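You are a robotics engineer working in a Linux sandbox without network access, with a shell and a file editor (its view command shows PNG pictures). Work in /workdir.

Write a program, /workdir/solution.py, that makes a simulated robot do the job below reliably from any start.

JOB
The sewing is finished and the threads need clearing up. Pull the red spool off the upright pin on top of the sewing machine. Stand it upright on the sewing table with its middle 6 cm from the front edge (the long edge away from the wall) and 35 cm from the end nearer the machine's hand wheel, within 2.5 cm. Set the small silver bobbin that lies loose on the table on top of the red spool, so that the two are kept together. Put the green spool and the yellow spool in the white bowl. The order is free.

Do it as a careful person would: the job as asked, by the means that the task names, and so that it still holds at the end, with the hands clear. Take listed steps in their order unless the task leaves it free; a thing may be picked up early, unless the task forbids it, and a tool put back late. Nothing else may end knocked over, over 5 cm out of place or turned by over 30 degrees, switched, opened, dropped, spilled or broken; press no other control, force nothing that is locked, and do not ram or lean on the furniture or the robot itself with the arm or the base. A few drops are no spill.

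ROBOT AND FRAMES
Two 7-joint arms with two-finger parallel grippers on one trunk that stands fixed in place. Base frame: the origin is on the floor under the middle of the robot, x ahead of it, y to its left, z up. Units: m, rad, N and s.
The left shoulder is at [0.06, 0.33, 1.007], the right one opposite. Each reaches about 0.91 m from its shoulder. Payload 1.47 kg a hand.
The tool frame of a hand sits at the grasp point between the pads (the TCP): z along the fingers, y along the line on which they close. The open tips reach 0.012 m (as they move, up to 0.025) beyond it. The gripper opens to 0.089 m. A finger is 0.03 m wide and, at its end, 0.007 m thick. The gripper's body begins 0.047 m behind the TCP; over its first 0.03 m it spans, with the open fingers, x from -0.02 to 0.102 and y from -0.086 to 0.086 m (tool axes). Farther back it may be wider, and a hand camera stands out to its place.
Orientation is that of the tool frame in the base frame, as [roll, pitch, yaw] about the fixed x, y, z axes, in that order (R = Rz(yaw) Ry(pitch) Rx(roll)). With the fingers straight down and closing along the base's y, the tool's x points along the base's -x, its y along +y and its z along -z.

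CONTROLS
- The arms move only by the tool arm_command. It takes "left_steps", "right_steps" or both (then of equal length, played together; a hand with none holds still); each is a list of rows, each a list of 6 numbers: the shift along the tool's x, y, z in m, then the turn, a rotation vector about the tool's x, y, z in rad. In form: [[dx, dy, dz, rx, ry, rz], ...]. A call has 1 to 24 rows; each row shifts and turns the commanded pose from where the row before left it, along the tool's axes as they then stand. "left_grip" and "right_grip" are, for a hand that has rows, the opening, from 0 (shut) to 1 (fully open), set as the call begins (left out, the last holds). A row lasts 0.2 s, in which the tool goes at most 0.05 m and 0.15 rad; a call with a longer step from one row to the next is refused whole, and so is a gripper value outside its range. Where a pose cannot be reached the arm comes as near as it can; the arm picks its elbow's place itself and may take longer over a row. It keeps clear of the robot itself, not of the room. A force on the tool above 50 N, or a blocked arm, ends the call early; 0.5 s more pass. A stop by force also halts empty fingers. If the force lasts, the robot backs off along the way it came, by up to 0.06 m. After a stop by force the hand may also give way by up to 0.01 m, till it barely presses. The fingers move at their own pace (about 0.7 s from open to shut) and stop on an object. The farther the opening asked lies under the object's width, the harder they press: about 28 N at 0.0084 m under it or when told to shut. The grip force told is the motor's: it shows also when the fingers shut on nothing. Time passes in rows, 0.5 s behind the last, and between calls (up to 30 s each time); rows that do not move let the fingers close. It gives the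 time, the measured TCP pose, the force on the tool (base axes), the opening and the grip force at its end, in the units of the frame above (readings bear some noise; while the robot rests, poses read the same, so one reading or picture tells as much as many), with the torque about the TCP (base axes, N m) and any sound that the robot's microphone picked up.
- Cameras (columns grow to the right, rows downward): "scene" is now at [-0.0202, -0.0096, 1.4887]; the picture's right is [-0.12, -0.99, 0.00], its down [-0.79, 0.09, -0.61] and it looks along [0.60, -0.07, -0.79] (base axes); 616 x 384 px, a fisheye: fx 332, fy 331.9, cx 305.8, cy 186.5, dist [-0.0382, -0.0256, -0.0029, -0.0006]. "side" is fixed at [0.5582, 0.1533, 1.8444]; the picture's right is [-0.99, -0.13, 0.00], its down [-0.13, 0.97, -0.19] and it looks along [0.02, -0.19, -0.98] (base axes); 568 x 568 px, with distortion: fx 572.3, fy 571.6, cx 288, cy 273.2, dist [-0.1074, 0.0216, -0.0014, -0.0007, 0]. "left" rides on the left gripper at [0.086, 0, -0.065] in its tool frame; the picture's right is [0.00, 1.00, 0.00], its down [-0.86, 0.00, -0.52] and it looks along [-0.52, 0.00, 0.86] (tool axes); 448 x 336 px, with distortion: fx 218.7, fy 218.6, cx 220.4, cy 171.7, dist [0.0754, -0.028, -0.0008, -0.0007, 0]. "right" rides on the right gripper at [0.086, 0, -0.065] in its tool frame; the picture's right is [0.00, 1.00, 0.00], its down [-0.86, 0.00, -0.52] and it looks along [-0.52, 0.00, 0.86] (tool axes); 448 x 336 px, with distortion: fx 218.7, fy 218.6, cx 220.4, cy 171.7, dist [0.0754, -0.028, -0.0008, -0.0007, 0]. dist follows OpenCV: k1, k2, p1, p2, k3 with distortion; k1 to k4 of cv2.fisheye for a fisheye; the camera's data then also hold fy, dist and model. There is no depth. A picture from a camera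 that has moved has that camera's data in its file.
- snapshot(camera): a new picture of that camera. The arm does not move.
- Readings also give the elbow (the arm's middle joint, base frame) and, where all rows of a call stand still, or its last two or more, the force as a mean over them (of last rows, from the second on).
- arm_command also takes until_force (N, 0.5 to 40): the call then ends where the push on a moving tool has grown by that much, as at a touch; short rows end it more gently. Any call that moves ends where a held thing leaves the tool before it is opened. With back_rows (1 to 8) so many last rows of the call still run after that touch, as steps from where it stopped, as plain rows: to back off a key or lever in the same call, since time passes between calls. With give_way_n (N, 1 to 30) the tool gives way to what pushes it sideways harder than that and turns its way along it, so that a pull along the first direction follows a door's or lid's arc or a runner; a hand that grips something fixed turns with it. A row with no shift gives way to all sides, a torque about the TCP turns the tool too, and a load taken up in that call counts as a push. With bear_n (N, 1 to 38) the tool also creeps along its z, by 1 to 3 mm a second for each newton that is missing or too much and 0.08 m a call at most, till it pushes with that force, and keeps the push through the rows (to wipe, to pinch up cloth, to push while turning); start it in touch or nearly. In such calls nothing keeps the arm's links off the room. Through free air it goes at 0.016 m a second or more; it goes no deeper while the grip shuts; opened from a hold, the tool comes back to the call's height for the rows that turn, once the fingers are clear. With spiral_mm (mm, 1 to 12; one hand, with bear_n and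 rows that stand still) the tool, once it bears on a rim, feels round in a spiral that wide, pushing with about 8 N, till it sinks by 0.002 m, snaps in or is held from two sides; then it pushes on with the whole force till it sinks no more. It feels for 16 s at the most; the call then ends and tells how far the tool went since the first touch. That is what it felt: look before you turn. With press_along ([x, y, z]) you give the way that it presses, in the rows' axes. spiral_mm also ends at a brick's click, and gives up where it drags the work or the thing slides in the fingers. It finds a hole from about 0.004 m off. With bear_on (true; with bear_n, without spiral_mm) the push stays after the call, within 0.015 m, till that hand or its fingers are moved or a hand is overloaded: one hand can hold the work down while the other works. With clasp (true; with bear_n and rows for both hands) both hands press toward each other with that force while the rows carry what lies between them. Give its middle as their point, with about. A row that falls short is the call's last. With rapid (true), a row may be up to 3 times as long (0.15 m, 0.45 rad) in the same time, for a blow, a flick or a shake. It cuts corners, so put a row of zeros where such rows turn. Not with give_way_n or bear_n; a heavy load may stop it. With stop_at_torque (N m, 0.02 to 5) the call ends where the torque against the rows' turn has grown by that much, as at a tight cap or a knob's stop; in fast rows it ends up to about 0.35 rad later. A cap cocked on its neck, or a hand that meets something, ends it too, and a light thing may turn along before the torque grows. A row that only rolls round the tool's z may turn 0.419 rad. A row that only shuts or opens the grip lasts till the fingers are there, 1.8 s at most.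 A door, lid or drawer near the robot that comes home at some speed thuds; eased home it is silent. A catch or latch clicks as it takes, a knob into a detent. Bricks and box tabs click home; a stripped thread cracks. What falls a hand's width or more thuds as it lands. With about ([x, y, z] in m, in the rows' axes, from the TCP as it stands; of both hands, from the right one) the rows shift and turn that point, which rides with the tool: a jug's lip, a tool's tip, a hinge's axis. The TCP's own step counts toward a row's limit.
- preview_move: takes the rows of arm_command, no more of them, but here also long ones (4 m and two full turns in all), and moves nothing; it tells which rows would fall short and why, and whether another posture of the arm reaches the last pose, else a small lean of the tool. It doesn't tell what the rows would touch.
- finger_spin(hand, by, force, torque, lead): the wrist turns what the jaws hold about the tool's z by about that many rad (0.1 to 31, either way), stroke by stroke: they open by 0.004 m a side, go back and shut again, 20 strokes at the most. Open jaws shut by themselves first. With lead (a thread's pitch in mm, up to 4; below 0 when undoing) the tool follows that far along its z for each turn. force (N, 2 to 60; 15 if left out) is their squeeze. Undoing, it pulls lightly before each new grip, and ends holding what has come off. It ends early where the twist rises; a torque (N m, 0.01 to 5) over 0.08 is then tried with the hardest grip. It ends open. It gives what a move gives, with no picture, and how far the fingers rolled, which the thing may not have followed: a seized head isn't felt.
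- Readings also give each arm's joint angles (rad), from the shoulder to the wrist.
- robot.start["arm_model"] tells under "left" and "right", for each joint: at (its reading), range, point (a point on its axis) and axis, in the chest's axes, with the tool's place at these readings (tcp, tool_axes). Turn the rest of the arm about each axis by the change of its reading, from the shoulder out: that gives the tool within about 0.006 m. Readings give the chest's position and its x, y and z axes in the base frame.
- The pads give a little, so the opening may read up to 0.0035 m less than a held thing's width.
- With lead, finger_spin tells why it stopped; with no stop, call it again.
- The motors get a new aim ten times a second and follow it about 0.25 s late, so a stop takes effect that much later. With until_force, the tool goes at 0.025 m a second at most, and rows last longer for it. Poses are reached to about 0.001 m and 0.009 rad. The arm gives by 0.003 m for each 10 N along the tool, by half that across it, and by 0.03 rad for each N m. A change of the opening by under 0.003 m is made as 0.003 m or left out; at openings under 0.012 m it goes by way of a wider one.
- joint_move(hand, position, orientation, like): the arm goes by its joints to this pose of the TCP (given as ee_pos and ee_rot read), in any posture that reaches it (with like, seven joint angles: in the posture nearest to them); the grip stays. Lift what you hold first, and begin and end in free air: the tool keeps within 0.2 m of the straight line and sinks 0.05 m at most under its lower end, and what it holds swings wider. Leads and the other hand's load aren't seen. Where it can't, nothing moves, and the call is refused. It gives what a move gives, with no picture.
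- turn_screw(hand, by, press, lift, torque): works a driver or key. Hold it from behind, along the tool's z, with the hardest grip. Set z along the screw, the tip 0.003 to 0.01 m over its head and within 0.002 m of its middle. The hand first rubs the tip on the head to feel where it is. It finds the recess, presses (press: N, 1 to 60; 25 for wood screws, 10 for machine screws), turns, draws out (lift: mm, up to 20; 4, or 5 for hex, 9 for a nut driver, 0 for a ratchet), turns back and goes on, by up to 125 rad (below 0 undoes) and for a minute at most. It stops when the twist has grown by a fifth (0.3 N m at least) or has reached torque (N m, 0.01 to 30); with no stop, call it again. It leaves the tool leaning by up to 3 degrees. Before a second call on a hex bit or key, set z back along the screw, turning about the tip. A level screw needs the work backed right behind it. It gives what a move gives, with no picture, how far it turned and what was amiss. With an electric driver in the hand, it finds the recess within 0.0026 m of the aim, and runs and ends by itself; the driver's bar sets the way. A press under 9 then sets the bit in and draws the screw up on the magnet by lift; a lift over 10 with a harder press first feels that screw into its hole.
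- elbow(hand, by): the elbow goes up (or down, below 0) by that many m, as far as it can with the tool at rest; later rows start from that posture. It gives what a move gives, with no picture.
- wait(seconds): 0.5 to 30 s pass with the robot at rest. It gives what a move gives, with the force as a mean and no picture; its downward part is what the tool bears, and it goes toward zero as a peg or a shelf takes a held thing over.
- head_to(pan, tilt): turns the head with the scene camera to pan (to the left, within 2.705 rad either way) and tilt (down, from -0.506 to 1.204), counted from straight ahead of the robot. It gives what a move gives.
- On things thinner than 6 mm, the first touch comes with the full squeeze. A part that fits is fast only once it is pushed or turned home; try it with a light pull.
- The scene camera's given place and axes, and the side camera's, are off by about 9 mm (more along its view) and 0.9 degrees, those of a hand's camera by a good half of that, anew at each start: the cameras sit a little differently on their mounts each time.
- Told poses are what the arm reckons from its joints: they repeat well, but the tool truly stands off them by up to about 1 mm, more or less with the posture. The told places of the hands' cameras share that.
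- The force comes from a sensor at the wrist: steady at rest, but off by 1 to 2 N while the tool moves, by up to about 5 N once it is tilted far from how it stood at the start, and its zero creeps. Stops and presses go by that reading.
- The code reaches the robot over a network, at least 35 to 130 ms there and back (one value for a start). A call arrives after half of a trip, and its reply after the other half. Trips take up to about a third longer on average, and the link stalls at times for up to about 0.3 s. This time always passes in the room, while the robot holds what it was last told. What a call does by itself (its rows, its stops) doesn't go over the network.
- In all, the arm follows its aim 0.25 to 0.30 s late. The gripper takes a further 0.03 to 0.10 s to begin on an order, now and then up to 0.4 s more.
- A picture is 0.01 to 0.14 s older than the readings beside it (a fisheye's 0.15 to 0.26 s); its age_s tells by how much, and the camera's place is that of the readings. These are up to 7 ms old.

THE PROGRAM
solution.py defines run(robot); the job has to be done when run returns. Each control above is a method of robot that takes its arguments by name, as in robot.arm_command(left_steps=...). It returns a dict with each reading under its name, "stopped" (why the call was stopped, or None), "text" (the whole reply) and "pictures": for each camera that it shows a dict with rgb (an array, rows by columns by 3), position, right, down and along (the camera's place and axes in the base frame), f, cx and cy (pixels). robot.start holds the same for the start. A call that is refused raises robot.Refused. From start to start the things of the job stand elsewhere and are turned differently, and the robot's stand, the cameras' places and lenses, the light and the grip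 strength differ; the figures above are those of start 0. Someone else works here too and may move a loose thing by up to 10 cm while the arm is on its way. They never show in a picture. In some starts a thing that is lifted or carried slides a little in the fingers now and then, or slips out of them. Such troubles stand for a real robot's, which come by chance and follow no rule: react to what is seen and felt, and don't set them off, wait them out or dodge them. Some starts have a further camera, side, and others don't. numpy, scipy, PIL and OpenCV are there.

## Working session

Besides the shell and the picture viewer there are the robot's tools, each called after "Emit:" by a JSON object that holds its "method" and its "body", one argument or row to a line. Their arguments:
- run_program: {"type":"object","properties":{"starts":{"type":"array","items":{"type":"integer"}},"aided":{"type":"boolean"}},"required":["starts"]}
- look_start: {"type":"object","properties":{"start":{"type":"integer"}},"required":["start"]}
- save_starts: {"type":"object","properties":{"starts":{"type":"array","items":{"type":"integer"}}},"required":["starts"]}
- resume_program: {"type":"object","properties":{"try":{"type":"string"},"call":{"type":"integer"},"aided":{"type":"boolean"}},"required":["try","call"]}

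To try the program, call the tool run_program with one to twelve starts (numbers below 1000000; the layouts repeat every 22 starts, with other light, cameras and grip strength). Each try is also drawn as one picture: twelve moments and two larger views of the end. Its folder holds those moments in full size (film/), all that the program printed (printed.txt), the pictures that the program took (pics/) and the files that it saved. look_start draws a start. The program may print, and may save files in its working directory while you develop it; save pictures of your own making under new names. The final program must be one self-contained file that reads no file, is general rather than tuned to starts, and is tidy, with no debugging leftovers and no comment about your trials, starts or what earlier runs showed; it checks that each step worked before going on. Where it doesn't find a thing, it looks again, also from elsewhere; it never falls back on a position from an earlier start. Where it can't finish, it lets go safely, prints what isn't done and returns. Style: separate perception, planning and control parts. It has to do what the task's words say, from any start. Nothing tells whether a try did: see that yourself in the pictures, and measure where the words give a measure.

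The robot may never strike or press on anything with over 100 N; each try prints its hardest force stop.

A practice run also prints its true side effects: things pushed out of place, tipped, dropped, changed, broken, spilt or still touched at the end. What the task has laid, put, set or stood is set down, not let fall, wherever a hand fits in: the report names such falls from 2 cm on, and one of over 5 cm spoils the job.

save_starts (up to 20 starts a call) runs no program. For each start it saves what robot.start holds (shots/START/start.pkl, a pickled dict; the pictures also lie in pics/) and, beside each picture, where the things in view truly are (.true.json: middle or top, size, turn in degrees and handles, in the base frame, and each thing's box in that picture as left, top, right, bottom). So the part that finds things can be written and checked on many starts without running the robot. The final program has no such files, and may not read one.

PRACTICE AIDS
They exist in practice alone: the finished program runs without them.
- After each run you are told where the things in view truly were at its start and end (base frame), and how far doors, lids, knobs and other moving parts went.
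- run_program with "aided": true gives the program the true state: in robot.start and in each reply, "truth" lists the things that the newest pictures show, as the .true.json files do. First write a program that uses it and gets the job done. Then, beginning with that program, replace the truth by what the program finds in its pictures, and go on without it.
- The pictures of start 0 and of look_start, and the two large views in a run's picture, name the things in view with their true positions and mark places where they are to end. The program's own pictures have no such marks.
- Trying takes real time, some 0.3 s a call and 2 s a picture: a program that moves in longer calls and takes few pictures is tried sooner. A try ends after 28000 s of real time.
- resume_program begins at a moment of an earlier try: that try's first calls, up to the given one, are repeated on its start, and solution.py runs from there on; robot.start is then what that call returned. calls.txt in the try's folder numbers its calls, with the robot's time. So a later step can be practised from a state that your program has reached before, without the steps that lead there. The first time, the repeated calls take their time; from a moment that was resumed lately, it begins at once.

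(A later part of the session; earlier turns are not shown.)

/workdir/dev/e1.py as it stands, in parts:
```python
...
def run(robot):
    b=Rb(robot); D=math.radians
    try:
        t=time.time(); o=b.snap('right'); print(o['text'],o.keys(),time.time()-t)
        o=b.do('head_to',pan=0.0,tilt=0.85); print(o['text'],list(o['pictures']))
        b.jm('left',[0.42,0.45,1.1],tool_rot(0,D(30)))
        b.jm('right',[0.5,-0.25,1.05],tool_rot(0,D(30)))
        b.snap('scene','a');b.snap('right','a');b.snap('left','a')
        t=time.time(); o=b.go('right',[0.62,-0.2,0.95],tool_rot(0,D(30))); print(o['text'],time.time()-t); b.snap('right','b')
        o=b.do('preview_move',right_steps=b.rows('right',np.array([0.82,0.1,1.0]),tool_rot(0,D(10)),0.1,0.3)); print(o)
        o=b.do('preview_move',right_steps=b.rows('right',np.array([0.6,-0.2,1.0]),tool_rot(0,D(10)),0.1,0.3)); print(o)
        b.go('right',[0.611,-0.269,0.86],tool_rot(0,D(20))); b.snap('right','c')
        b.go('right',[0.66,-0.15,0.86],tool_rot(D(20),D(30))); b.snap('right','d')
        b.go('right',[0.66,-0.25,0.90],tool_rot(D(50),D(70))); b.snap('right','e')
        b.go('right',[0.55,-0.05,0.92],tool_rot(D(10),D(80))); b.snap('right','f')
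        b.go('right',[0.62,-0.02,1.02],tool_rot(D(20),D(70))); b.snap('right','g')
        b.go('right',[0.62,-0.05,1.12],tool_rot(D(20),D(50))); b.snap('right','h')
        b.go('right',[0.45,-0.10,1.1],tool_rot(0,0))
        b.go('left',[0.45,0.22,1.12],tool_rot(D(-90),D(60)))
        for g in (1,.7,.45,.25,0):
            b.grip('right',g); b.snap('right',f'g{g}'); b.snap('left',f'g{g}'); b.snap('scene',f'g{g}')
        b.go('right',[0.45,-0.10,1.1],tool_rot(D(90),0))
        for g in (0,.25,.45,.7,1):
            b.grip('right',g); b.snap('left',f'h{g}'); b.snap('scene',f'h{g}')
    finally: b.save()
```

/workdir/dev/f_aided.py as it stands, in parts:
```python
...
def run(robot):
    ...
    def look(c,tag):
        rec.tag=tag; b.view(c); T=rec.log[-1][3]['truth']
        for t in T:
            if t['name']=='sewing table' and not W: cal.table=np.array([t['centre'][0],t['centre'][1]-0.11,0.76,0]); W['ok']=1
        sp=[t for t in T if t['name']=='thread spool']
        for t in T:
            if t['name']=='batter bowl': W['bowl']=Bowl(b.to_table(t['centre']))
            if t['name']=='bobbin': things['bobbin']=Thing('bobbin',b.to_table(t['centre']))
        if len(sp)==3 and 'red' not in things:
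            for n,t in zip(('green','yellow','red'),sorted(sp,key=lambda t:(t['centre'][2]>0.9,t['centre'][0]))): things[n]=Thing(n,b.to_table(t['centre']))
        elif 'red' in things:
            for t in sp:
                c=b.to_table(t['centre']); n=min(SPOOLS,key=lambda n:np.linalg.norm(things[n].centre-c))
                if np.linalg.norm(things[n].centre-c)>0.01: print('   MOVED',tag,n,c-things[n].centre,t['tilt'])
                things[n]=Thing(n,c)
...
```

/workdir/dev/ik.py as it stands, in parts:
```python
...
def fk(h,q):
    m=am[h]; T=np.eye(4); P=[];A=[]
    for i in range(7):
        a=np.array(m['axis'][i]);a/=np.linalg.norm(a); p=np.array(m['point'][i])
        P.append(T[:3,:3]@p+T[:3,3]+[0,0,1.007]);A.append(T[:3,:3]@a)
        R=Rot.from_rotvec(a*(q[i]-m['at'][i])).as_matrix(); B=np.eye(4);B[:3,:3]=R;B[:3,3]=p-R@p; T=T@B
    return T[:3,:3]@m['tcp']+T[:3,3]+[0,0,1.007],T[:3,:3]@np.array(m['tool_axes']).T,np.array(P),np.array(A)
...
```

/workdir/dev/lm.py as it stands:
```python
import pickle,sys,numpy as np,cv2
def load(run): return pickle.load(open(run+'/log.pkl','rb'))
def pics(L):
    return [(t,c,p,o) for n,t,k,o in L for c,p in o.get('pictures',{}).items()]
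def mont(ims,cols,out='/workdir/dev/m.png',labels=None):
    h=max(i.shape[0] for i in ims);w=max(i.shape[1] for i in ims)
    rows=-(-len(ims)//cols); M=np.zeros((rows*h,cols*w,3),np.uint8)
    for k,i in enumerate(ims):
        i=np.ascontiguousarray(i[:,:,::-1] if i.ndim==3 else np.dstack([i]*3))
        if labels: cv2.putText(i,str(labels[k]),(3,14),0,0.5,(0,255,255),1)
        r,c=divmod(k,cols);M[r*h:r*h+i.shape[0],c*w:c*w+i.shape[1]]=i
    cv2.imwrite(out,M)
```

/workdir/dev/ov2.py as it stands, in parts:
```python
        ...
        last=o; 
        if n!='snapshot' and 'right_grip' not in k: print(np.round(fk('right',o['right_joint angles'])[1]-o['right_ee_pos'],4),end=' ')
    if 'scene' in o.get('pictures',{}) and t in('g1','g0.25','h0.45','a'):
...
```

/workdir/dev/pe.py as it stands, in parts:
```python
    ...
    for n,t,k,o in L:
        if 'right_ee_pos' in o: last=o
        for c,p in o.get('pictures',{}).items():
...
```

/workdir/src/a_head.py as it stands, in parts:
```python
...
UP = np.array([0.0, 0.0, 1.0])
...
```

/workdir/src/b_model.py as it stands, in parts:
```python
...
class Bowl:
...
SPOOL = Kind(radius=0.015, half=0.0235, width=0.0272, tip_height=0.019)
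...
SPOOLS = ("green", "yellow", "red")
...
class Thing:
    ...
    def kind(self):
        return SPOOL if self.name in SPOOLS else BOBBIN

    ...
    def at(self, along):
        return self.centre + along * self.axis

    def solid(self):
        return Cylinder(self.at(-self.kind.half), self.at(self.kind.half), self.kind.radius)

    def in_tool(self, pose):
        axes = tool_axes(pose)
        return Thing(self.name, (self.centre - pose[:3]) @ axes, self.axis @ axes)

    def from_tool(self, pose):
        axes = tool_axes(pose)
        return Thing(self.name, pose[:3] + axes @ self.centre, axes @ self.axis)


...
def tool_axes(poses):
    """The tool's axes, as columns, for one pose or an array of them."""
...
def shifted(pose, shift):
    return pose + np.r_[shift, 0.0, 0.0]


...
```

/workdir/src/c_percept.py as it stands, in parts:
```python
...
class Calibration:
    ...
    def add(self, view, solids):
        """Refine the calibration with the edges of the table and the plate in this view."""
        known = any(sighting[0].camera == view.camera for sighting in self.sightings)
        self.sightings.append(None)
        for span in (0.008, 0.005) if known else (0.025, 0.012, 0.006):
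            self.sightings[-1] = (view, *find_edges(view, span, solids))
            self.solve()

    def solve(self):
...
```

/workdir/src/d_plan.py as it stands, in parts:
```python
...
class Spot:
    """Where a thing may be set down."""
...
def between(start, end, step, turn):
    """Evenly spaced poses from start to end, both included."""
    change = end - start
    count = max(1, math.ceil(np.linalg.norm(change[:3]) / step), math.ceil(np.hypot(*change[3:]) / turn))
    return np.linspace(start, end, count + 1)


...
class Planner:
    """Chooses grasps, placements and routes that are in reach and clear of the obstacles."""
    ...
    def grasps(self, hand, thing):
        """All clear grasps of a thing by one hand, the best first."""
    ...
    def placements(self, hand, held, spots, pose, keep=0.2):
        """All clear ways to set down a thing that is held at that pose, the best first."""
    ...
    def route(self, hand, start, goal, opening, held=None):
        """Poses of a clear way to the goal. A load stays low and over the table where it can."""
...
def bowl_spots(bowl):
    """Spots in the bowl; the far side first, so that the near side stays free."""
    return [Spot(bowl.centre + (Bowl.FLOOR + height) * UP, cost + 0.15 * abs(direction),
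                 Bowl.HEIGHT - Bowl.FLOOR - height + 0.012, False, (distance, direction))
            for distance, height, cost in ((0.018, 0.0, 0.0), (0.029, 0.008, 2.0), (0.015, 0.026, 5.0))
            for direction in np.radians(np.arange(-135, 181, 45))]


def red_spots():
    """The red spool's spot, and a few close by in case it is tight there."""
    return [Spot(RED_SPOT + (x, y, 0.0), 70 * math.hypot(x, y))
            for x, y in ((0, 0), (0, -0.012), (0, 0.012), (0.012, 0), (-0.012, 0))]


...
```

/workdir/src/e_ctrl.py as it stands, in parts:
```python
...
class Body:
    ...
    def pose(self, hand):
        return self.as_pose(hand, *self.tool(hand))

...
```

```bash
cd /workdir/dev && python3 - <<'E'
from lm import *
np.set_printoptions(precision=3,suppress=True,linewidth=200)
L=load('../runs/006_start105')
for n,t,k,o in L[28:]:
    if 'right_ee_pos' in o: print(n,t,len(k.get('right_steps',[])),o['time'],o['right_ee_pos'],o['right_joint angles'],o['right_elbow'],o['right_contact_force'],o['stopped'])
    else: print(n,t,o['text'][:100].replace('\n',' '))
print(L[-1][3]['text'][:600]); print(L[-3][3]['text'][:900])
L=load('../runs/006_start865')
i=[j for j,x in enumerate(L) if x[1]=='bobbinhover'][0]
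for n,t,k,o in L[i-6:i+4]:
    if 'right_ee_pos' in o: print(n,t,len(k.get('right_steps',[])),o['time'],o['right_ee_pos'],o['right_joint angles'],o['right_contact_force'],o['stopped'])
    else: print(n,t,[(x['name'][:3],x['centre']) for x in o.get('truth',[]) if x['name'] in('thread spool','bobbin')])
E
```

```text
arm_command park 1 52.0 [0.4399, -0.4001, 1.1] [-0.208, -0.714, -0.026, 2.468, 0.133, 0.876, -0.291] [-0.0891, -0.3, 1.2629] [-0.5, -0.4, -0.2] None
arm_command park 10 55.2 [0.5726, -0.2281, 0.8587] [-1.976, -0.291, 2.149, 2.552, -0.274, -0.262, 0.56] [0.1439, -0.2439, 1.2789] [-0.7, 0.0, -0.2] None
snapshot greenhover taken
preview_move greenhover every row is in reach
arm_command greenhover 1 59.5 [0.5725, -0.2286, 0.8586] [-1.974, -0.293, 2.147, 2.553, -0.272, -0.264, 0.56] [0.1439, -0.2439, 1.2789] [-0.6, -0.2, -0.3] None
arm_command greenhover 2 60.9 [0.6309, -0.2547, 0.8597] [-2.827, -0.323, 2.815, 2.323, -0.709, -0.25, 0.663] [0.198, -0.303, 1.269] [-0.6, 0.0, -0.1] None
snapshot greenhover taken
preview_move greenhover every row is in reach
arm_command greenhover 1 65.5 [0.6309, -0.2552, 0.8595] [-2.827, -0.323, 2.815, 2.323, -0.709, -0.25, 0.663] [0.199, -0.303, 1.2688] [-0.6, -0.4, -0.1] None
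arm_command greenhover 2 66.7 [0.6632, -0.2689, 0.8597] [-3.0, -0.386, 2.971, 2.199, -0.744, -0.185, 0.686] [0.2182, -0.3171, 1.259] [-0.3, -0.4, 0.0] None
snapshot greenhover taken
arm_command greenhover 13 70.1 [0.6929, -0.2647, 0.8063] [-2.913, -0.599, 2.878, 2.068, -0.677, -0.276, 0.684] [0.2648, -0.2961, 1.2199] [-0.4, -0.3, -0.3] None
snapshot greenat taken
arm_command greenat 1 71.5 [0.6928, -0.2649, 0.8064] [-2.913, -0.599, 2.878, 2.068, -0.677, -0.276, 0.684] [0.2648, -0.2961, 1.2199] [-0.4, -0.2, -0.2] None
arm_command greenat 2 72.6 [0.6924, -0.2659, 0.8221] [-2.967, -0.553, 2.932, 2.075, -0.712, -0.237, 0.682] [0.2571, -0.3058, 1.2288] [-0.5, -0.3, -0.5] None
snapshot greenlift taken
arm_command greenlift 7 75.0 [0.6547, -0.1503, 0.8222] [-2.676, -0.529, 2.838, 2.143, -0.651, -0.274, 0.674] [0.2381, -0.258, 1.235] [-0.5, -0.4, -0.4] None
arm_command greenlift 5 77.7 [0.6551, -0.0797, 0.8715] [-2.175, -0.784, 2.171, 1.684, -1.696, -0.6, 2.012] [0.2251, -0.1672, 1.194] [-0.1, -0.5, -0.2] None
arm_command greenlift 12 80.7 [0.6127, 0.1446, 0.8997] [-2.135, -1.162, 2.066, 0.81, -1.883, -0.899, 2.634] [0.2478, -0.1191, 1.1] [0.0, -0.6, 0.1] None
snapshot greenlook taken
arm_command greenlook 5 82.2 [0.6204, 0.1522, 0.8968] [-2.271, -1.276, 2.03, 0.471, -1.906, -0.965, 2.822] [0.2809, -0.1411, 1.07] [0.0, -0.9, -0.5] None
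snapshot slip taken
arm_command slip 1 83.4 [0.6204, 0.1522, 0.8969] [-2.271, -1.276, 2.03, 0.471, -1.902, -0.965, 2.819] [0.2809, -0.1411, 1.07] [-0.2, -0.5, 0.1] None
arm_command slip 5 85.4 [0.6184, 0.1508, 0.9161] [-2.227, -1.306, 1.717, 0.518, -1.597, -1.061, 2.782] [0.2749, -0.1359, 1.0761] [-0.1, -0.6, -0.1] None
time: 85.4
left_ee_pos: [0.4403, 0.4203, 1.0999]
left_ee_rot: [3.141, -0.522, 0.0]
left_contact_force: [0.2, -0.1, -0.6]
left_moment: [0.01, -0.02, 0.0]
left_gripper_width: 0.0887
left_gripper_force: 0.1
left_joint angles: [-0.208, -0.691, -0.073, 2.449, 0.115, 0.88, -0.326]
left_elbow: [-0.0841, 0.3041, 1.2659]
right_ee_pos: [0.6184, 0.1508, 0.9161]
right_ee_rot: [3.142, -0.705, 0.711]
right_contact_force: [-0.1, -0.6, -0.1]
right_moment: [0.08, -0.02, 0.03]
right_gripper_width: 0.0401
right_gripper_force: 0.1
right_joint angles: [-2.227, -1.306, 1.717, 0.518, -1.597, -1.061, 2.782]
right_elb
taken
arm_command redleft 15 149.4 [0.4386, -0.398, 1.1016] [0.859, -1.052, -0.681, 2.407, -0.81, 1.18, 0.461] [-0.2, -0.1, -0.2] None
joint_move redleft 0 151.4 [0.4398, -0.3996, 1.1001] [-0.202, -0.71, -0.026, 2.461, 0.122, 0.885, -0.278] [-0.3, -0.2, 0.0] None
snapshot park [('thr', [0.591, 0.046, 0.783]), ('bob', [0.587, 0.091, 0.766]), ('thr', [0.623, 0.212, 0.802]), ('thr', [0.597, 0.188, 0.802])]
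preview_move park [('thr', [0.591, 0.046, 0.783]), ('bob', [0.587, 0.091, 0.766]), ('thr', [0.623, 0.212, 0.802]), ('thr', [0.597, 0.188, 0.802])]
arm_command park 1 153.0 [0.4399, -0.3995, 1.1004] [-0.201, -0.71, -0.028, 2.461, 0.12, 0.885, -0.276] [-0.4, -0.2, -0.1] None
arm_command park 17 157.2 [0.5873, 0.0867, 0.8479] [0.464, 0.761, 0.25, 1.337, -0.079, 0.97, -0.867] [-0.1, 0.3, 0.1] None
snapshot bobbinhover [('thr', [0.579, -0.004, 0.783]), ('bob', [0.587, 0.091, 0.766]), ('thr', [0.623, 0.212, 0.802]), ('thr', [0.597, 0.188, 0.802])]
arm_command bobbinhover 12 160.2 [0.5869, 0.0918, 0.7882] [0.476, 0.857, 0.239, 1.351, -0.094, 0.862, -0.862] [0.0, 0.2, -0.1] None
snapshot bobbinat [('thr', [0.579, -0.004, 0.783]), ('bob', [0.587, 0.091, 0.766]), ('thr', [0.623, 0.212, 0.802]), ('thr', [0.597, 0.188, 0.802])]
arm_command bobbinat 1 161.5 [0.5869, 0.0927, 0.7884] [0.478, 0.86, 0.241, 1.346, -0.096, 0.864, -0.86] [0.1, 0.0, 0.0] None
```

```bash
cd /workdir/dev && cat > iksim.py <<'E'
from ik import *
from lm import *
import glob
np.set_printoptions(precision=2,suppress=True,linewidth=200)
def sim(h,q,rows,lam=1e-3,w=1.0,sub=2,it=6,pull=0.0,rest=None):
    p,R,_,_=fk(h,q); q=np.array(q,float)
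    for r in rows:
        r=np.array(r); p0,R0=p.copy(),R.copy()
        for f in np.linspace(0,1,sub+1)[1:]:
            p=p0+R0@r[:3]*f; R=R0@Rot.from_rotvec(r[3:]*f).as_matrix()
            for _ in range(it):
                t,Q,P,A=fk(h,q); e=np.r_[p-t,w*Rot.from_matrix(R@Q.T).as_rotvec()]
                if np.linalg.norm(e)<2e-4: break
                J=np.vstack([np.cross(A,t-P).T,w*A.T]); Ji=J.T@np.linalg.inv(J@J.T+lam*np.eye(6))
                q+=Ji@e+pull*(np.eye(7)-np.linalg.pinv(J)@J)@(-q+(0 if rest is None else rest))
    return q
if __name__=='__main__':
  for run in('006_start105','006_start865'):
    L=load('../runs/'+run); last=None
    for n,t,k,o in L:
        if n=='arm_command' and len(k.get('right_steps',[]))>6 and not o['stopped'] and t!='first' and t!='survey':
            q=np.array(last['right_joint angles']); print(t,len(k['right_steps']),q,'->',np.array(o['right_joint angles']),'sim',sim('right',q,k['right_steps']))
        if 'right_ee_pos' in o: last=o
E
python3 iksim.py
```

```text
park 10 [-0.21 -0.71 -0.03  2.47  0.13  0.88 -0.29] -> [-1.98 -0.29  2.15  2.55 -0.27 -0.26  0.56] sim [-1.98 -0.29  2.16  2.56 -0.24 -0.27  0.53]
greenhover 13 [-3.   -0.39  2.97  2.2  -0.74 -0.18  0.69] -> [-2.91 -0.6   2.88  2.07 -0.68 -0.28  0.68] sim [-2.92 -0.6   2.88  2.07 -0.68 -0.27  0.68]
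greenlift 7 [-2.97 -0.55  2.93  2.08 -0.71 -0.24  0.68] -> [-2.68 -0.53  2.84  2.14 -0.65 -0.27  0.67] sim [-2.69 -0.53  2.85  2.14 -0.66 -0.27  0.67]
greenlift 12 [-2.17 -0.78  2.17  1.68 -1.7  -0.6   2.01] -> [-2.13 -1.16  2.07  0.81 -1.88 -0.9   2.63] sim [-2.12 -1.15  2.08  0.85 -1.88 -0.88  2.61]
park 12 [-0.21 -0.71 -0.02  2.46  0.13  0.89 -0.29] -> [ 0.38  0.34 -0.1   2.3  -0.25 -0.21  0.23] sim [ 0.38  0.34 -0.11  2.31 -0.28 -0.21  0.26]
greenhover 12 [ 0.38  0.34 -0.1   2.3  -0.25 -0.21  0.23] -> [ 0.38  0.55 -0.11  2.18 -0.23 -0.3   0.23] sim [ 0.38  0.55 -0.11  2.18 -0.23 -0.29  0.23]
greenlift 13 [ 0.53  0.46 -0.14  2.28 -0.19 -0.29  0.21] -> [ 0.67  0.48  0.08  1.92 -0.19  0.04  0.15] sim [ 0.68  0.48  0.07  1.92 -0.21  0.04  0.17]
greenleft 20 [ 0.69  0.8   0.09  1.45 -0.18  0.2   0.12] -> [ 0.28 -0.78 -0.39  2.46 -0.3   0.91  0.05] sim [ 0.29 -0.78 -0.39  2.46 -0.3   0.91  0.05]
park 10 [-0.2  -0.71 -0.03  2.46  0.12  0.88 -0.28] -> [-0.05  0.37  0.13  2.04 -0.12  0.31  0.08] sim [-0.06  0.37  0.14  2.04 -0.14  0.32  0.1 ]
yellowhover 12 [-0.05  0.37  0.13  2.04 -0.12  0.31  0.08] -> [-0.01  0.53  0.08  1.98 -0.16  0.22  0.12] sim [-0.02  0.54  0.09  1.98 -0.15  0.22  0.11]
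yellowlift 9 [-0.03  0.5   0.1   1.98 -0.14  0.24  0.1 ] -> [ 0.19  0.28  0.12  2.34 -0.23  0.11  0.2 ] sim [ 0.18  0.28  0.13  2.35 -0.24  0.11  0.2 ]
yellowlift 16 [ 0.19  0.28  0.12  2.34 -0.23  0.11  0.2 ] -> [ 0.53  0.61  0.29  1.57 -0.28  0.58  0.17] sim [ 0.53  0.61  0.29  1.57 -0.29  0.58  0.18]
yellowleft 19 [ 0.58  0.78  0.27  1.35 -0.29  0.62  0.16] -> [ 0.01 -0.73 -0.19  2.48 -0.06  0.87 -0.13] sim [ 0.01 -0.73 -0.19  2.47 -0.06  0.87 -0.14]
park 16 [ 0.01 -0.74 -0.19  2.48 -0.06  0.87 -0.13] -> [ 0.35  0.5   0.18  1.5  -0.19  0.32  0.13] sim [ 0.36  0.5   0.18  1.49 -0.2   0.32  0.13]
redhover 12 [ 0.35  0.5   0.18  1.5  -0.19  0.32  0.13] -> [ 0.39  0.68  0.15  1.35 -0.22  0.29  0.14] sim [ 0.39  0.67  0.15  1.36 -0.22  0.28  0.15]
redlift 12 [ 0.34  0.45  0.18  1.59 -0.19  0.27  0.13] -> [ 0.67  0.71 -0.14  1.9  -0.23 -0.32  0.28] sim [ 0.65  0.71 -0.12  1.9  -0.24 -0.32  0.27]
redleft 15 [ 0.73  0.52 -0.17  2.18 -0.21 -0.4   0.23] -> [ 0.86 -1.05 -0.68  2.41 -0.81  1.18  0.46] sim [ 2.27  0.81 -2.7   2.43  0.64  1.05 -0.69]
park 17 [-0.2  -0.71 -0.03  2.46  0.12  0.89 -0.28] -> [ 0.46  0.76  0.25  1.34 -0.08  0.97 -0.87] sim [ 0.46  0.76  0.25  1.33 -0.08  0.98 -0.87]
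bobbinhover 12 [ 0.46  0.76  0.25  1.34 -0.08  0.97 -0.87] -> [ 0.48  0.86  0.24  1.35 -0.09  0.86 -0.86] sim [ 0.48  0.86  0.24  1.34 -0.09  0.87 -0.86]
bobbinleft 14 [ 0.47  0.46  0.1   1.7   0.    0.84 -0.27] -> [ 0.02 -0.72 -0.19  2.46 -0.06  0.88 -0.14] sim [ 0.02 -0.73 -0.2   2.46 -0.07  0.88 -0.13]
park 14 [ 0.02 -0.72 -0.19  2.46 -0.06  0.88 -0.14] -> [-1.3  -0.72  2.08  2.56  0.16 -0.66  0.68] sim [-1.3  -0.72  2.08  2.56  0.14 -0.66  0.69]
end 14 [-1.82 -0.31  2.46  2.19 -0.09  0.13  0.46] -> [-2.23  1.09  2.44  2.4  -0.86  1.23  0.49] sim [-2.22  1.1   2.43  2.4  -0.87  1.23  0.49]
```

```bash
cd /workdir/dev && cat > paths.py <<'E'
import sys,time,json,glob,pickle
exec(''.join(open(f'/workdir/src/{n}.py').read() for n in('a_head','b_model','d_plan')))
out=[]
for s in map(int,sys.argv[2:]):
    T={}
    for f in glob.glob(f'../shots/{s}/pics/*.true.json'):
        for t in json.load(open(f))['things']: T[(t['name'],tuple(t['centre']))]=t
    tb=[k[1] for k in T if k[0]=='sewing table'][0]; o=np.array([tb[0],tb[1]-0.11,0.76])
    sp=sorted([np.array(k[1])-o for k in T if k[0]=='thread spool'],key=lambda c:(c[2]>0.1,c[0]))
    th={n:Thing(n,c) for n,c in zip(SPOOLS,sp)}; th['bobbin']=Thing('bobbin',np.array([k[1] for k in T if k[0]=='bobbin'][0])-o)
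    bowl=Bowl(np.array([k[1] for k in T if k[0]=='batter bowl'][0])-o)
    S={'right':np.array([0.06,-0.33,1.007])-o,'left':np.array([0.06,0.33,1.007])-o}
    for n in('green','yellow','red','bobbin'):
        P=Planner(S,[bowl]+[t.solid() for k,t in th.items() if k!=n]); t=th[n]
        spots=bowl_spots(bowl) if n in('green','yellow') else red_spots() if n=='red' else [Spot(th['red'].at(SPOOL.half))]
        G=sorted(P.grasps('right',t)+P.grasps('left',t),key=lambda g:g.cost); best=[]; seen=set()
        for g in G:
            key=(g.hand,round(g.pose[4],2))
            if key in seen or (best and g.cost>min(x[0] for x in best)): continue
            seen.add(key); pl=(Planner(S,[bowl]) if n=='bobbin' else P).placements(g.hand,t.in_tool(g.pose),spots,g.pose)
            if pl: best.append((g.cost+pl[0].cost,g,pl[0]))
        c,g,pl=min(best,key=lambda x:x[0]); held=t.in_tool(g.pose); r=P.route(g.hand,g.lifted,pl.look,t.kind.width,held)
        out.append((s,n,g.hand,[shifted(p,o) for p in [g.hover,g.pose,g.lifted,*r,pl.above,pl.pose,shifted(pl.pose,0.08*UP)]]))
        th[n]=held.from_tool(pl.pose)
pickle.dump(out,open(sys.argv[1],'wb'))
E
(python3 paths.py /tmp/p0.pkl $(seq 0 10) & python3 paths.py /tmp/p1.pkl $(seq 11 21); wait)
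cat > ready.py <<'E'
import sys
from iksim import *
exec(''.join(open(f'/workdir/src/{n}.py').read() for n in('a_head','b_model','d_plan')))
PP=[p for f in('/tmp/p0.pkl','/tmp/p1.pkl') for p in pickle.load(open(f,'rb')) if p[2]=='right']
def track(q,poses):
    Q=[];E=[]
    for ps in poses:
        p,R=ps[:3],tool_axes(ps)
        for _ in range(3):
            t,M,P,A=fk('right',q); e=np.r_[p-t,Rot.from_matrix(R@M.T).as_rotvec()]
            if np.linalg.norm(e)<1e-3: break
            J=np.vstack([np.cross(A,t-P).T,A.T]); q=q+J.T@np.linalg.solve(J@J.T+1e-3*np.eye(6),e)
        Q.append(q);E.append(P[3])
    return np.array(Q),np.array(E)
for a in sys.argv[1:]:
    x,y,z,az,tl,j3=map(float,a.split(',')); rp=np.array([x,y,z,math.radians(az),math.radians(tl)])
    like=np.array([-0.2-j3*0.9,0.4,j3,1.6,0,0.8,0]); q0,e,P=ik('right',rp[:3],tool_axes(rp),like,pull=like)
    res=[];el=[]
    for s,n,h,path in PP:
        c=[rp,*path,rp]; poses=[p for e in zip(c,c[1:]) for p in between(*e,0.025,0.08)[1:]]
        Q,E=track(q0,poses); el.append(E); res.append([Q[:,1].min(),np.abs(Q[:,[0,2]]).max(),np.abs(Q[:,[4,6]]).max(),Q[:,3].min(),np.abs(Q[-1]-q0).max()])
    res=np.array(res); el=np.vstack(el)
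    print(a,q0,'elbow',P[3],'| minj2',np.percentile(res[:,0],[0,10]),'j13',np.percentile(res[:,1],[90,100]),'j57',np.percentile(res[:,2],[90,100]),'j4',np.percentile(res[:,3],[0,10]),'drift',np.percentile(res[:,4],[50,90,100]),'elbow',el.min(0),el.max(0))
E
(python3 ready.py 0.62,-0.42,1.05,0,30,0 0.62,-0.42,1.05,0,30,0.6 0.62,-0.42,1.05,0,30,-0.6 > /tmp/a.txt & python3 ready.py 0.62,-0.42,1.05,0,30,1.0  0.62,-0.42,1.05,0,15,0 0.62,-0.42,1.05,0,30,-1.0 > /tmp/b.txt; wait); cat /tmp/a.txt /tmp/b.txt
```

```text
0.62,-0.42,1.05,0,30,0 [-0.18 -0.05 -0.01  2.06  0.16  0.62 -0.28] elbow [ 0.1  -0.34  1.3 ] | minj2 [-0.18 -0.14] j13 [1.39 2.1 ] j57 [1.36 3.57] j4 [-0.76  1.18] drift [0.36 1.82 3.23] elbow [ 0.07 -0.49  1.  ] [ 0.34 -0.07  1.3 ]
0.62,-0.42,1.05,0,30,0.6 [-0.73 -0.06  0.54  2.06  0.21  0.63 -0.32] elbow [ 0.1  -0.33  1.3 ] | minj2 [-0.3  -0.14] j13 [1.91 2.15] j57 [2.57 3.85] j4 [-0.75  1.08] drift [0.49 2.79 3.27] elbow [ 0.07 -0.5   0.93] [ 0.36 -0.06  1.3 ]
0.62,-0.42,1.05,0,30,-0.6 [ 0.39 -0.06 -0.56  2.06  0.1   0.62 -0.24] elbow [ 0.09 -0.35  1.3 ] | minj2 [-0.26 -0.17] j13 [1.39 2.  ] j57 [2.8  3.58] j4 [-0.76  1.13] drift [0.36 2.46 3.27] elbow [ 0.07 -0.46  1.  ] [ 0.34 -0.07  1.3 ]
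0.62,-0.42,1.05,0,30,1.0 [-1.07 -0.08  0.87  2.06  0.27  0.64 -0.36] elbow [ 0.1  -0.32  1.3 ] | minj2 [-0.87 -0.17] j13 [1.78 3.39] j57 [2.62 3.55] j4 [-0.75  1.06] drift [0.64 2.81 3.15] elbow [ 0.07 -0.54  0.97] [ 0.35 -0.05  1.3 ]
0.62,-0.42,1.05,0,15,0 [-0.2   0.1   0.02  1.77  0.05  1.02 -0.2 ] elbow [ 0.14 -0.34  1.29] | minj2 [-0.13 -0.05] j13 [1.34 1.72] j57 [0.99 3.74] j4 [-0.49  1.19] drift [0.28 1.26 3.58] elbow [ 0.07 -0.49  0.96] [ 0.34 -0.06  1.3 ]
0.62,-0.42,1.05,0,30,-1.0 [ 0.76 -0.09 -0.92  2.07  0.03  0.62 -0.19] elbow [ 0.09 -0.36  1.3 ] | minj2 [-0.28 -0.19] j13 [1.45 2.22] j57 [3.04 3.57] j4 [-0.74  0.73] drift [0.33 2.99 3.32] elbow [ 0.07 -0.46  0.99] [ 0.34 -0.08  1.3 ]
```

```bash
cd /workdir/dev && sed -i 's/like=np.array(\[-0.2-j3\*0.9,0.4,j3,1.6,0,0.8,0\])/like=np.array([-1.6*np.sign(j3),abs(j3),1.5*np.sign(j3),1.9,0.5*j3,0.8,-j3]) if j3 else np.array([-0.2,0.3,0,1.6,0,0.8,0])/' ready.py && sed -i 's/    res=np.array(res); el=np.vstack(el)/    res=np.array(res); el=np.vstack(el); print("   bad",[(p[0],p[1]) for p,r in zip(PP,res) if r[2]>2.6 or r[3]<0.4 or r[1]>2.7])/' ready.py && (python3 ready.py 0.62,-0.42,1.05,0,25,0.3 0.62,-0.42,1.05,0,25,0.6 0.62,-0.42,1.05,0,25,0.9 > /tmp/a.txt & python3 ready.py 0.66,-0.42,1.02,-8,15,0 0.55,-0.42,1.05,-8,0,0 0.55,-0.42,1.05,-8,5,0.5 > /tmp/b.txt; wait); cat /tmp/a.txt /tmp/b.txt
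```

```text
   bad [(0, 'green'), (0, 'red'), (1, 'green'), (1, 'red'), (1, 'bobbin'), (2, 'green'), (2, 'red'), (3, 'red'), (3, 'bobbin'), (4, 'green'), (4, 'yellow'), (4, 'red'), (4, 'bobbin'), (5, 'green'), (5, 'red'), (6, 'green'), (6, 'red'), (7, 'green'), (7, 'red'), (8, 'yellow'), (8, 'red'), (8, 'bobbin'), (9, 'green'), (9, 'red'), (9, 'bobbin'), (10, 'red'), (10, 'bobbin'), (11, 'green'), (11, 'red'), (12, 'red'), (12, 'bobbin'), (13, 'green'), (13, 'red'), (13, 'bobbin'), (14, 'green'), (14, 'red'), (15, 'green'), (15, 'red'), (16, 'red'), (17, 'green'), (17, 'red'), (17, 'bobbin'), (18, 'red'), (19, 'red'), (20, 'red'), (21, 'red')]
0.62,-0.42,1.05,0,25,0.3 [-1.83  0.12  1.69  1.97 -0.08  0.75 -0.12] elbow [ 0.1  -0.37  1.3 ] | minj2 [-1.13 -1.  ] j13 [4.31 4.47] j57 [2.88 3.31] j4 [0.45 1.12] drift [0.54 2.77 3.23] elbow [ 0.07 -0.53  1.01] [ 0.34 -0.07  1.3 ]
   bad [(0, 'green'), (0, 'red'), (1, 'green'), (1, 'red'), (1, 'bobbin'), (2, 'green'), (2, 'red'), (3, 'green'), (3, 'red'), (3, 'bobbin'), (4, 'green'), (4, 'yellow'), (4, 'red'), (4, 'bobbin'), (5, 'green'), (5, 'red'), (6, 'green'), (6, 'red'), (7, 'green'), (7, 'red'), (8, 'yellow'), (8, 'red'), (8, 'bobbin'), (9, 'green'), (9, 'yellow'), (9, 'red'), (9, 'bobbin'), (10, 'red'), (10, 'bobbin'), (11, 'green'), (11, 'yellow'), (11, 'red'), (12, 'green'), (12, 'red'), (12, 'bobbin'), (13, 'green'), (13, 'red'), (13, 'bobbin'), (14, 'green'), (14, 'red'), (15, 'green'), (15, 'red'), (16, 'red'), (17, 'green'), (17, 'red'), (17, 'bobbin'), (18, 'green'), (18, 'red'), (19, 'green'), (19, 'red'), (20, 'red'), (21, 'red')]
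0.62,-0.42,1.05,0,25,0.6 [-1.85  0.1   1.71  1.97 -0.05  0.75 -0.14] elbow [ 0.1  -0.37  1.3 ] | minj2 [-1.52 -1.05] j13 [4.36 4.61] j57 [2.88 3.48] j4 [-0.61  1.12] drift [0.5  2.83 3.28] elbow [ 0.07 -0.53  1.  ] [ 0.35 -0.06  1.3 ]
   bad [(0, 'green'), (0, 'red'), (1, 'green'), (1, 'red'), (1, 'bobbin'), (2, 'green'), (2, 'red'), (2, 'bobbin'), (3, 'green'), (3, 'yellow'), (3, 'red'), (3, 'bobbin'), (4, 'green'), (4, 'yellow'), (4, 'red'), (4, 'bobbin'), (5, 'green'), (5, 'red'), (5, 'bobbin'), (6, 'green'), (6, 'red'), (6, 'bobbin'), (7, 'green'), (7, 'red'), (8, 'green'), (8, 'yellow'), (8, 'red'), (8, 'bobbin'), (9, 'green'), (9, 'yellow'), (9, 'red'), (9, 'bobbin'), (10, 'red'), (10, 'bobbin'), (11, 'green'), (11, 'yellow'), (11, 'red'), (11, 'bobbin'), (12, 'green'), (12, 'red'), (12, 'bobbin'), (13, 'green'), (13, 'red'), (13, 'bobbin'), (14, 'green'), (14, 'red'), (14, 'bobbin'), (15, 'green'), (15, 'red'), (16, 'yellow'), (16, 'red'), (17, 'green'), (17, 'yellow'), (17, 'red'), (17, 'bobbin'), (18, 'green'), (18, 'red'), (18, 'bobbin'), (19, 'green'), (19, 'red'), (19, 'bobbin'), (20, 'red'), (20, 'bobbin'), (21, 'red'), (21, 'bobbin')]
0.62,-0.42,1.05,0,25,0.9 [-1.87  0.09  1.72  1.97 -0.03  0.75 -0.15] elbow [ 0.1  -0.36  1.3 ] | minj2 [-1.54 -1.06] j13 [4.4 4.6] j57 [2.87 3.49] j4 [-0.64  1.12] drift [0.41 2.76 3.27] elbow [ 0.07 -0.53  1.  ] [ 0.35 -0.06  1.3 ]
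   bad [(0, 'bobbin'), (13, 'red'), (14, 'red'), (14, 'bobbin'), (15, 'bobbin'), (16, 'green'), (17, 'green')]
0.66,-0.42,1.02,-8,15,0 [-0.17  0.24  0.03  1.67 -0.    0.97 -0.01] elbow [ 0.18 -0.35  1.28] | minj2 [-0.06  0.06] j13 [1.04 2.13] j57 [1.13 3.18] j4 [-0.26  1.1 ] drift [0.15 0.98 2.96] elbow [ 0.1  -0.55  0.9 ] [ 0.35 -0.07  1.3 ]
   bad [(0, 'bobbin'), (5, 'yellow'), (13, 'red'), (14, 'red'), (14, 'bobbin'), (15, 'bobbin'), (16, 'green')]
0.55,-0.42,1.05,-8,0,0 [-0.19  0.06  0.01  1.73 -0.    1.35 -0.04] elbow [ 0.13 -0.34  1.3 ] | minj2 [-0.23 -0.11] j13 [1.04 2.18] j57 [1.46 4.02] j4 [-0.47  1.07] drift [0.18 1.59 3.94] elbow [ 0.05 -0.45  0.97] [ 0.34 -0.07  1.3 ]
   bad [(0, 'green'), (0, 'red'), (1, 'green'), (1, 'red'), (1, 'bobbin'), (2, 'green'), (2, 'red'), (2, 'bobbin'), (3, 'green'), (3, 'yellow'), (3, 'red'), (3, 'bobbin'), (4, 'green'), (4, 'yellow'), (4, 'red'), (4, 'bobbin'), (5, 'green'), (5, 'red'), (5, 'bobbin'), (6, 'green'), (6, 'red'), (7, 'green'), (7, 'red'), (8, 'green'), (8, 'yellow'), (8, 'red'), (8, 'bobbin'), (9, 'green'), (9, 'yellow'), (9, 'red'), (9, 'bobbin'), (10, 'red'), (10, 'bobbin'), (11, 'green'), (11, 'yellow'), (11, 'red'), (11, 'bobbin'), (12, 'green'), (12, 'red'), (12, 'bobbin'), (13, 'green'), (13, 'red'), (13, 'bobbin'), (14, 'green'), (14, 'red'), (14, 'bobbin'), (15, 'green'), (15, 'red'), (15, 'bobbin'), (16, 'red'), (17, 'green'), (17, 'yellow'), (17, 'red'), (17, 'bobbin'), (18, 'green'), (18, 'red'), (18, 'bobbin'), (19, 'green'), (19, 'red'), (20, 'green'), (20, 'yellow'), (20, 'red'), (20, 'bobbin'), (21, 'red'), (21, 'bobbin')]
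0.55,-0.42,1.05,-8,5,0.5 [-1.82  0.09  1.69  1.83 -0.1   1.23  0.03] elbow [ 0.11 -0.36  1.3 ] | minj2 [-1.53 -1.18] j13 [4.31 4.58] j57 [2.88 3.32] j4 [-0.54  0.95] drift [0.36 2.93 3.24] elbow [ 0.06 -0.52  1.  ] [ 0.34 -0.08  1.3 ]
```

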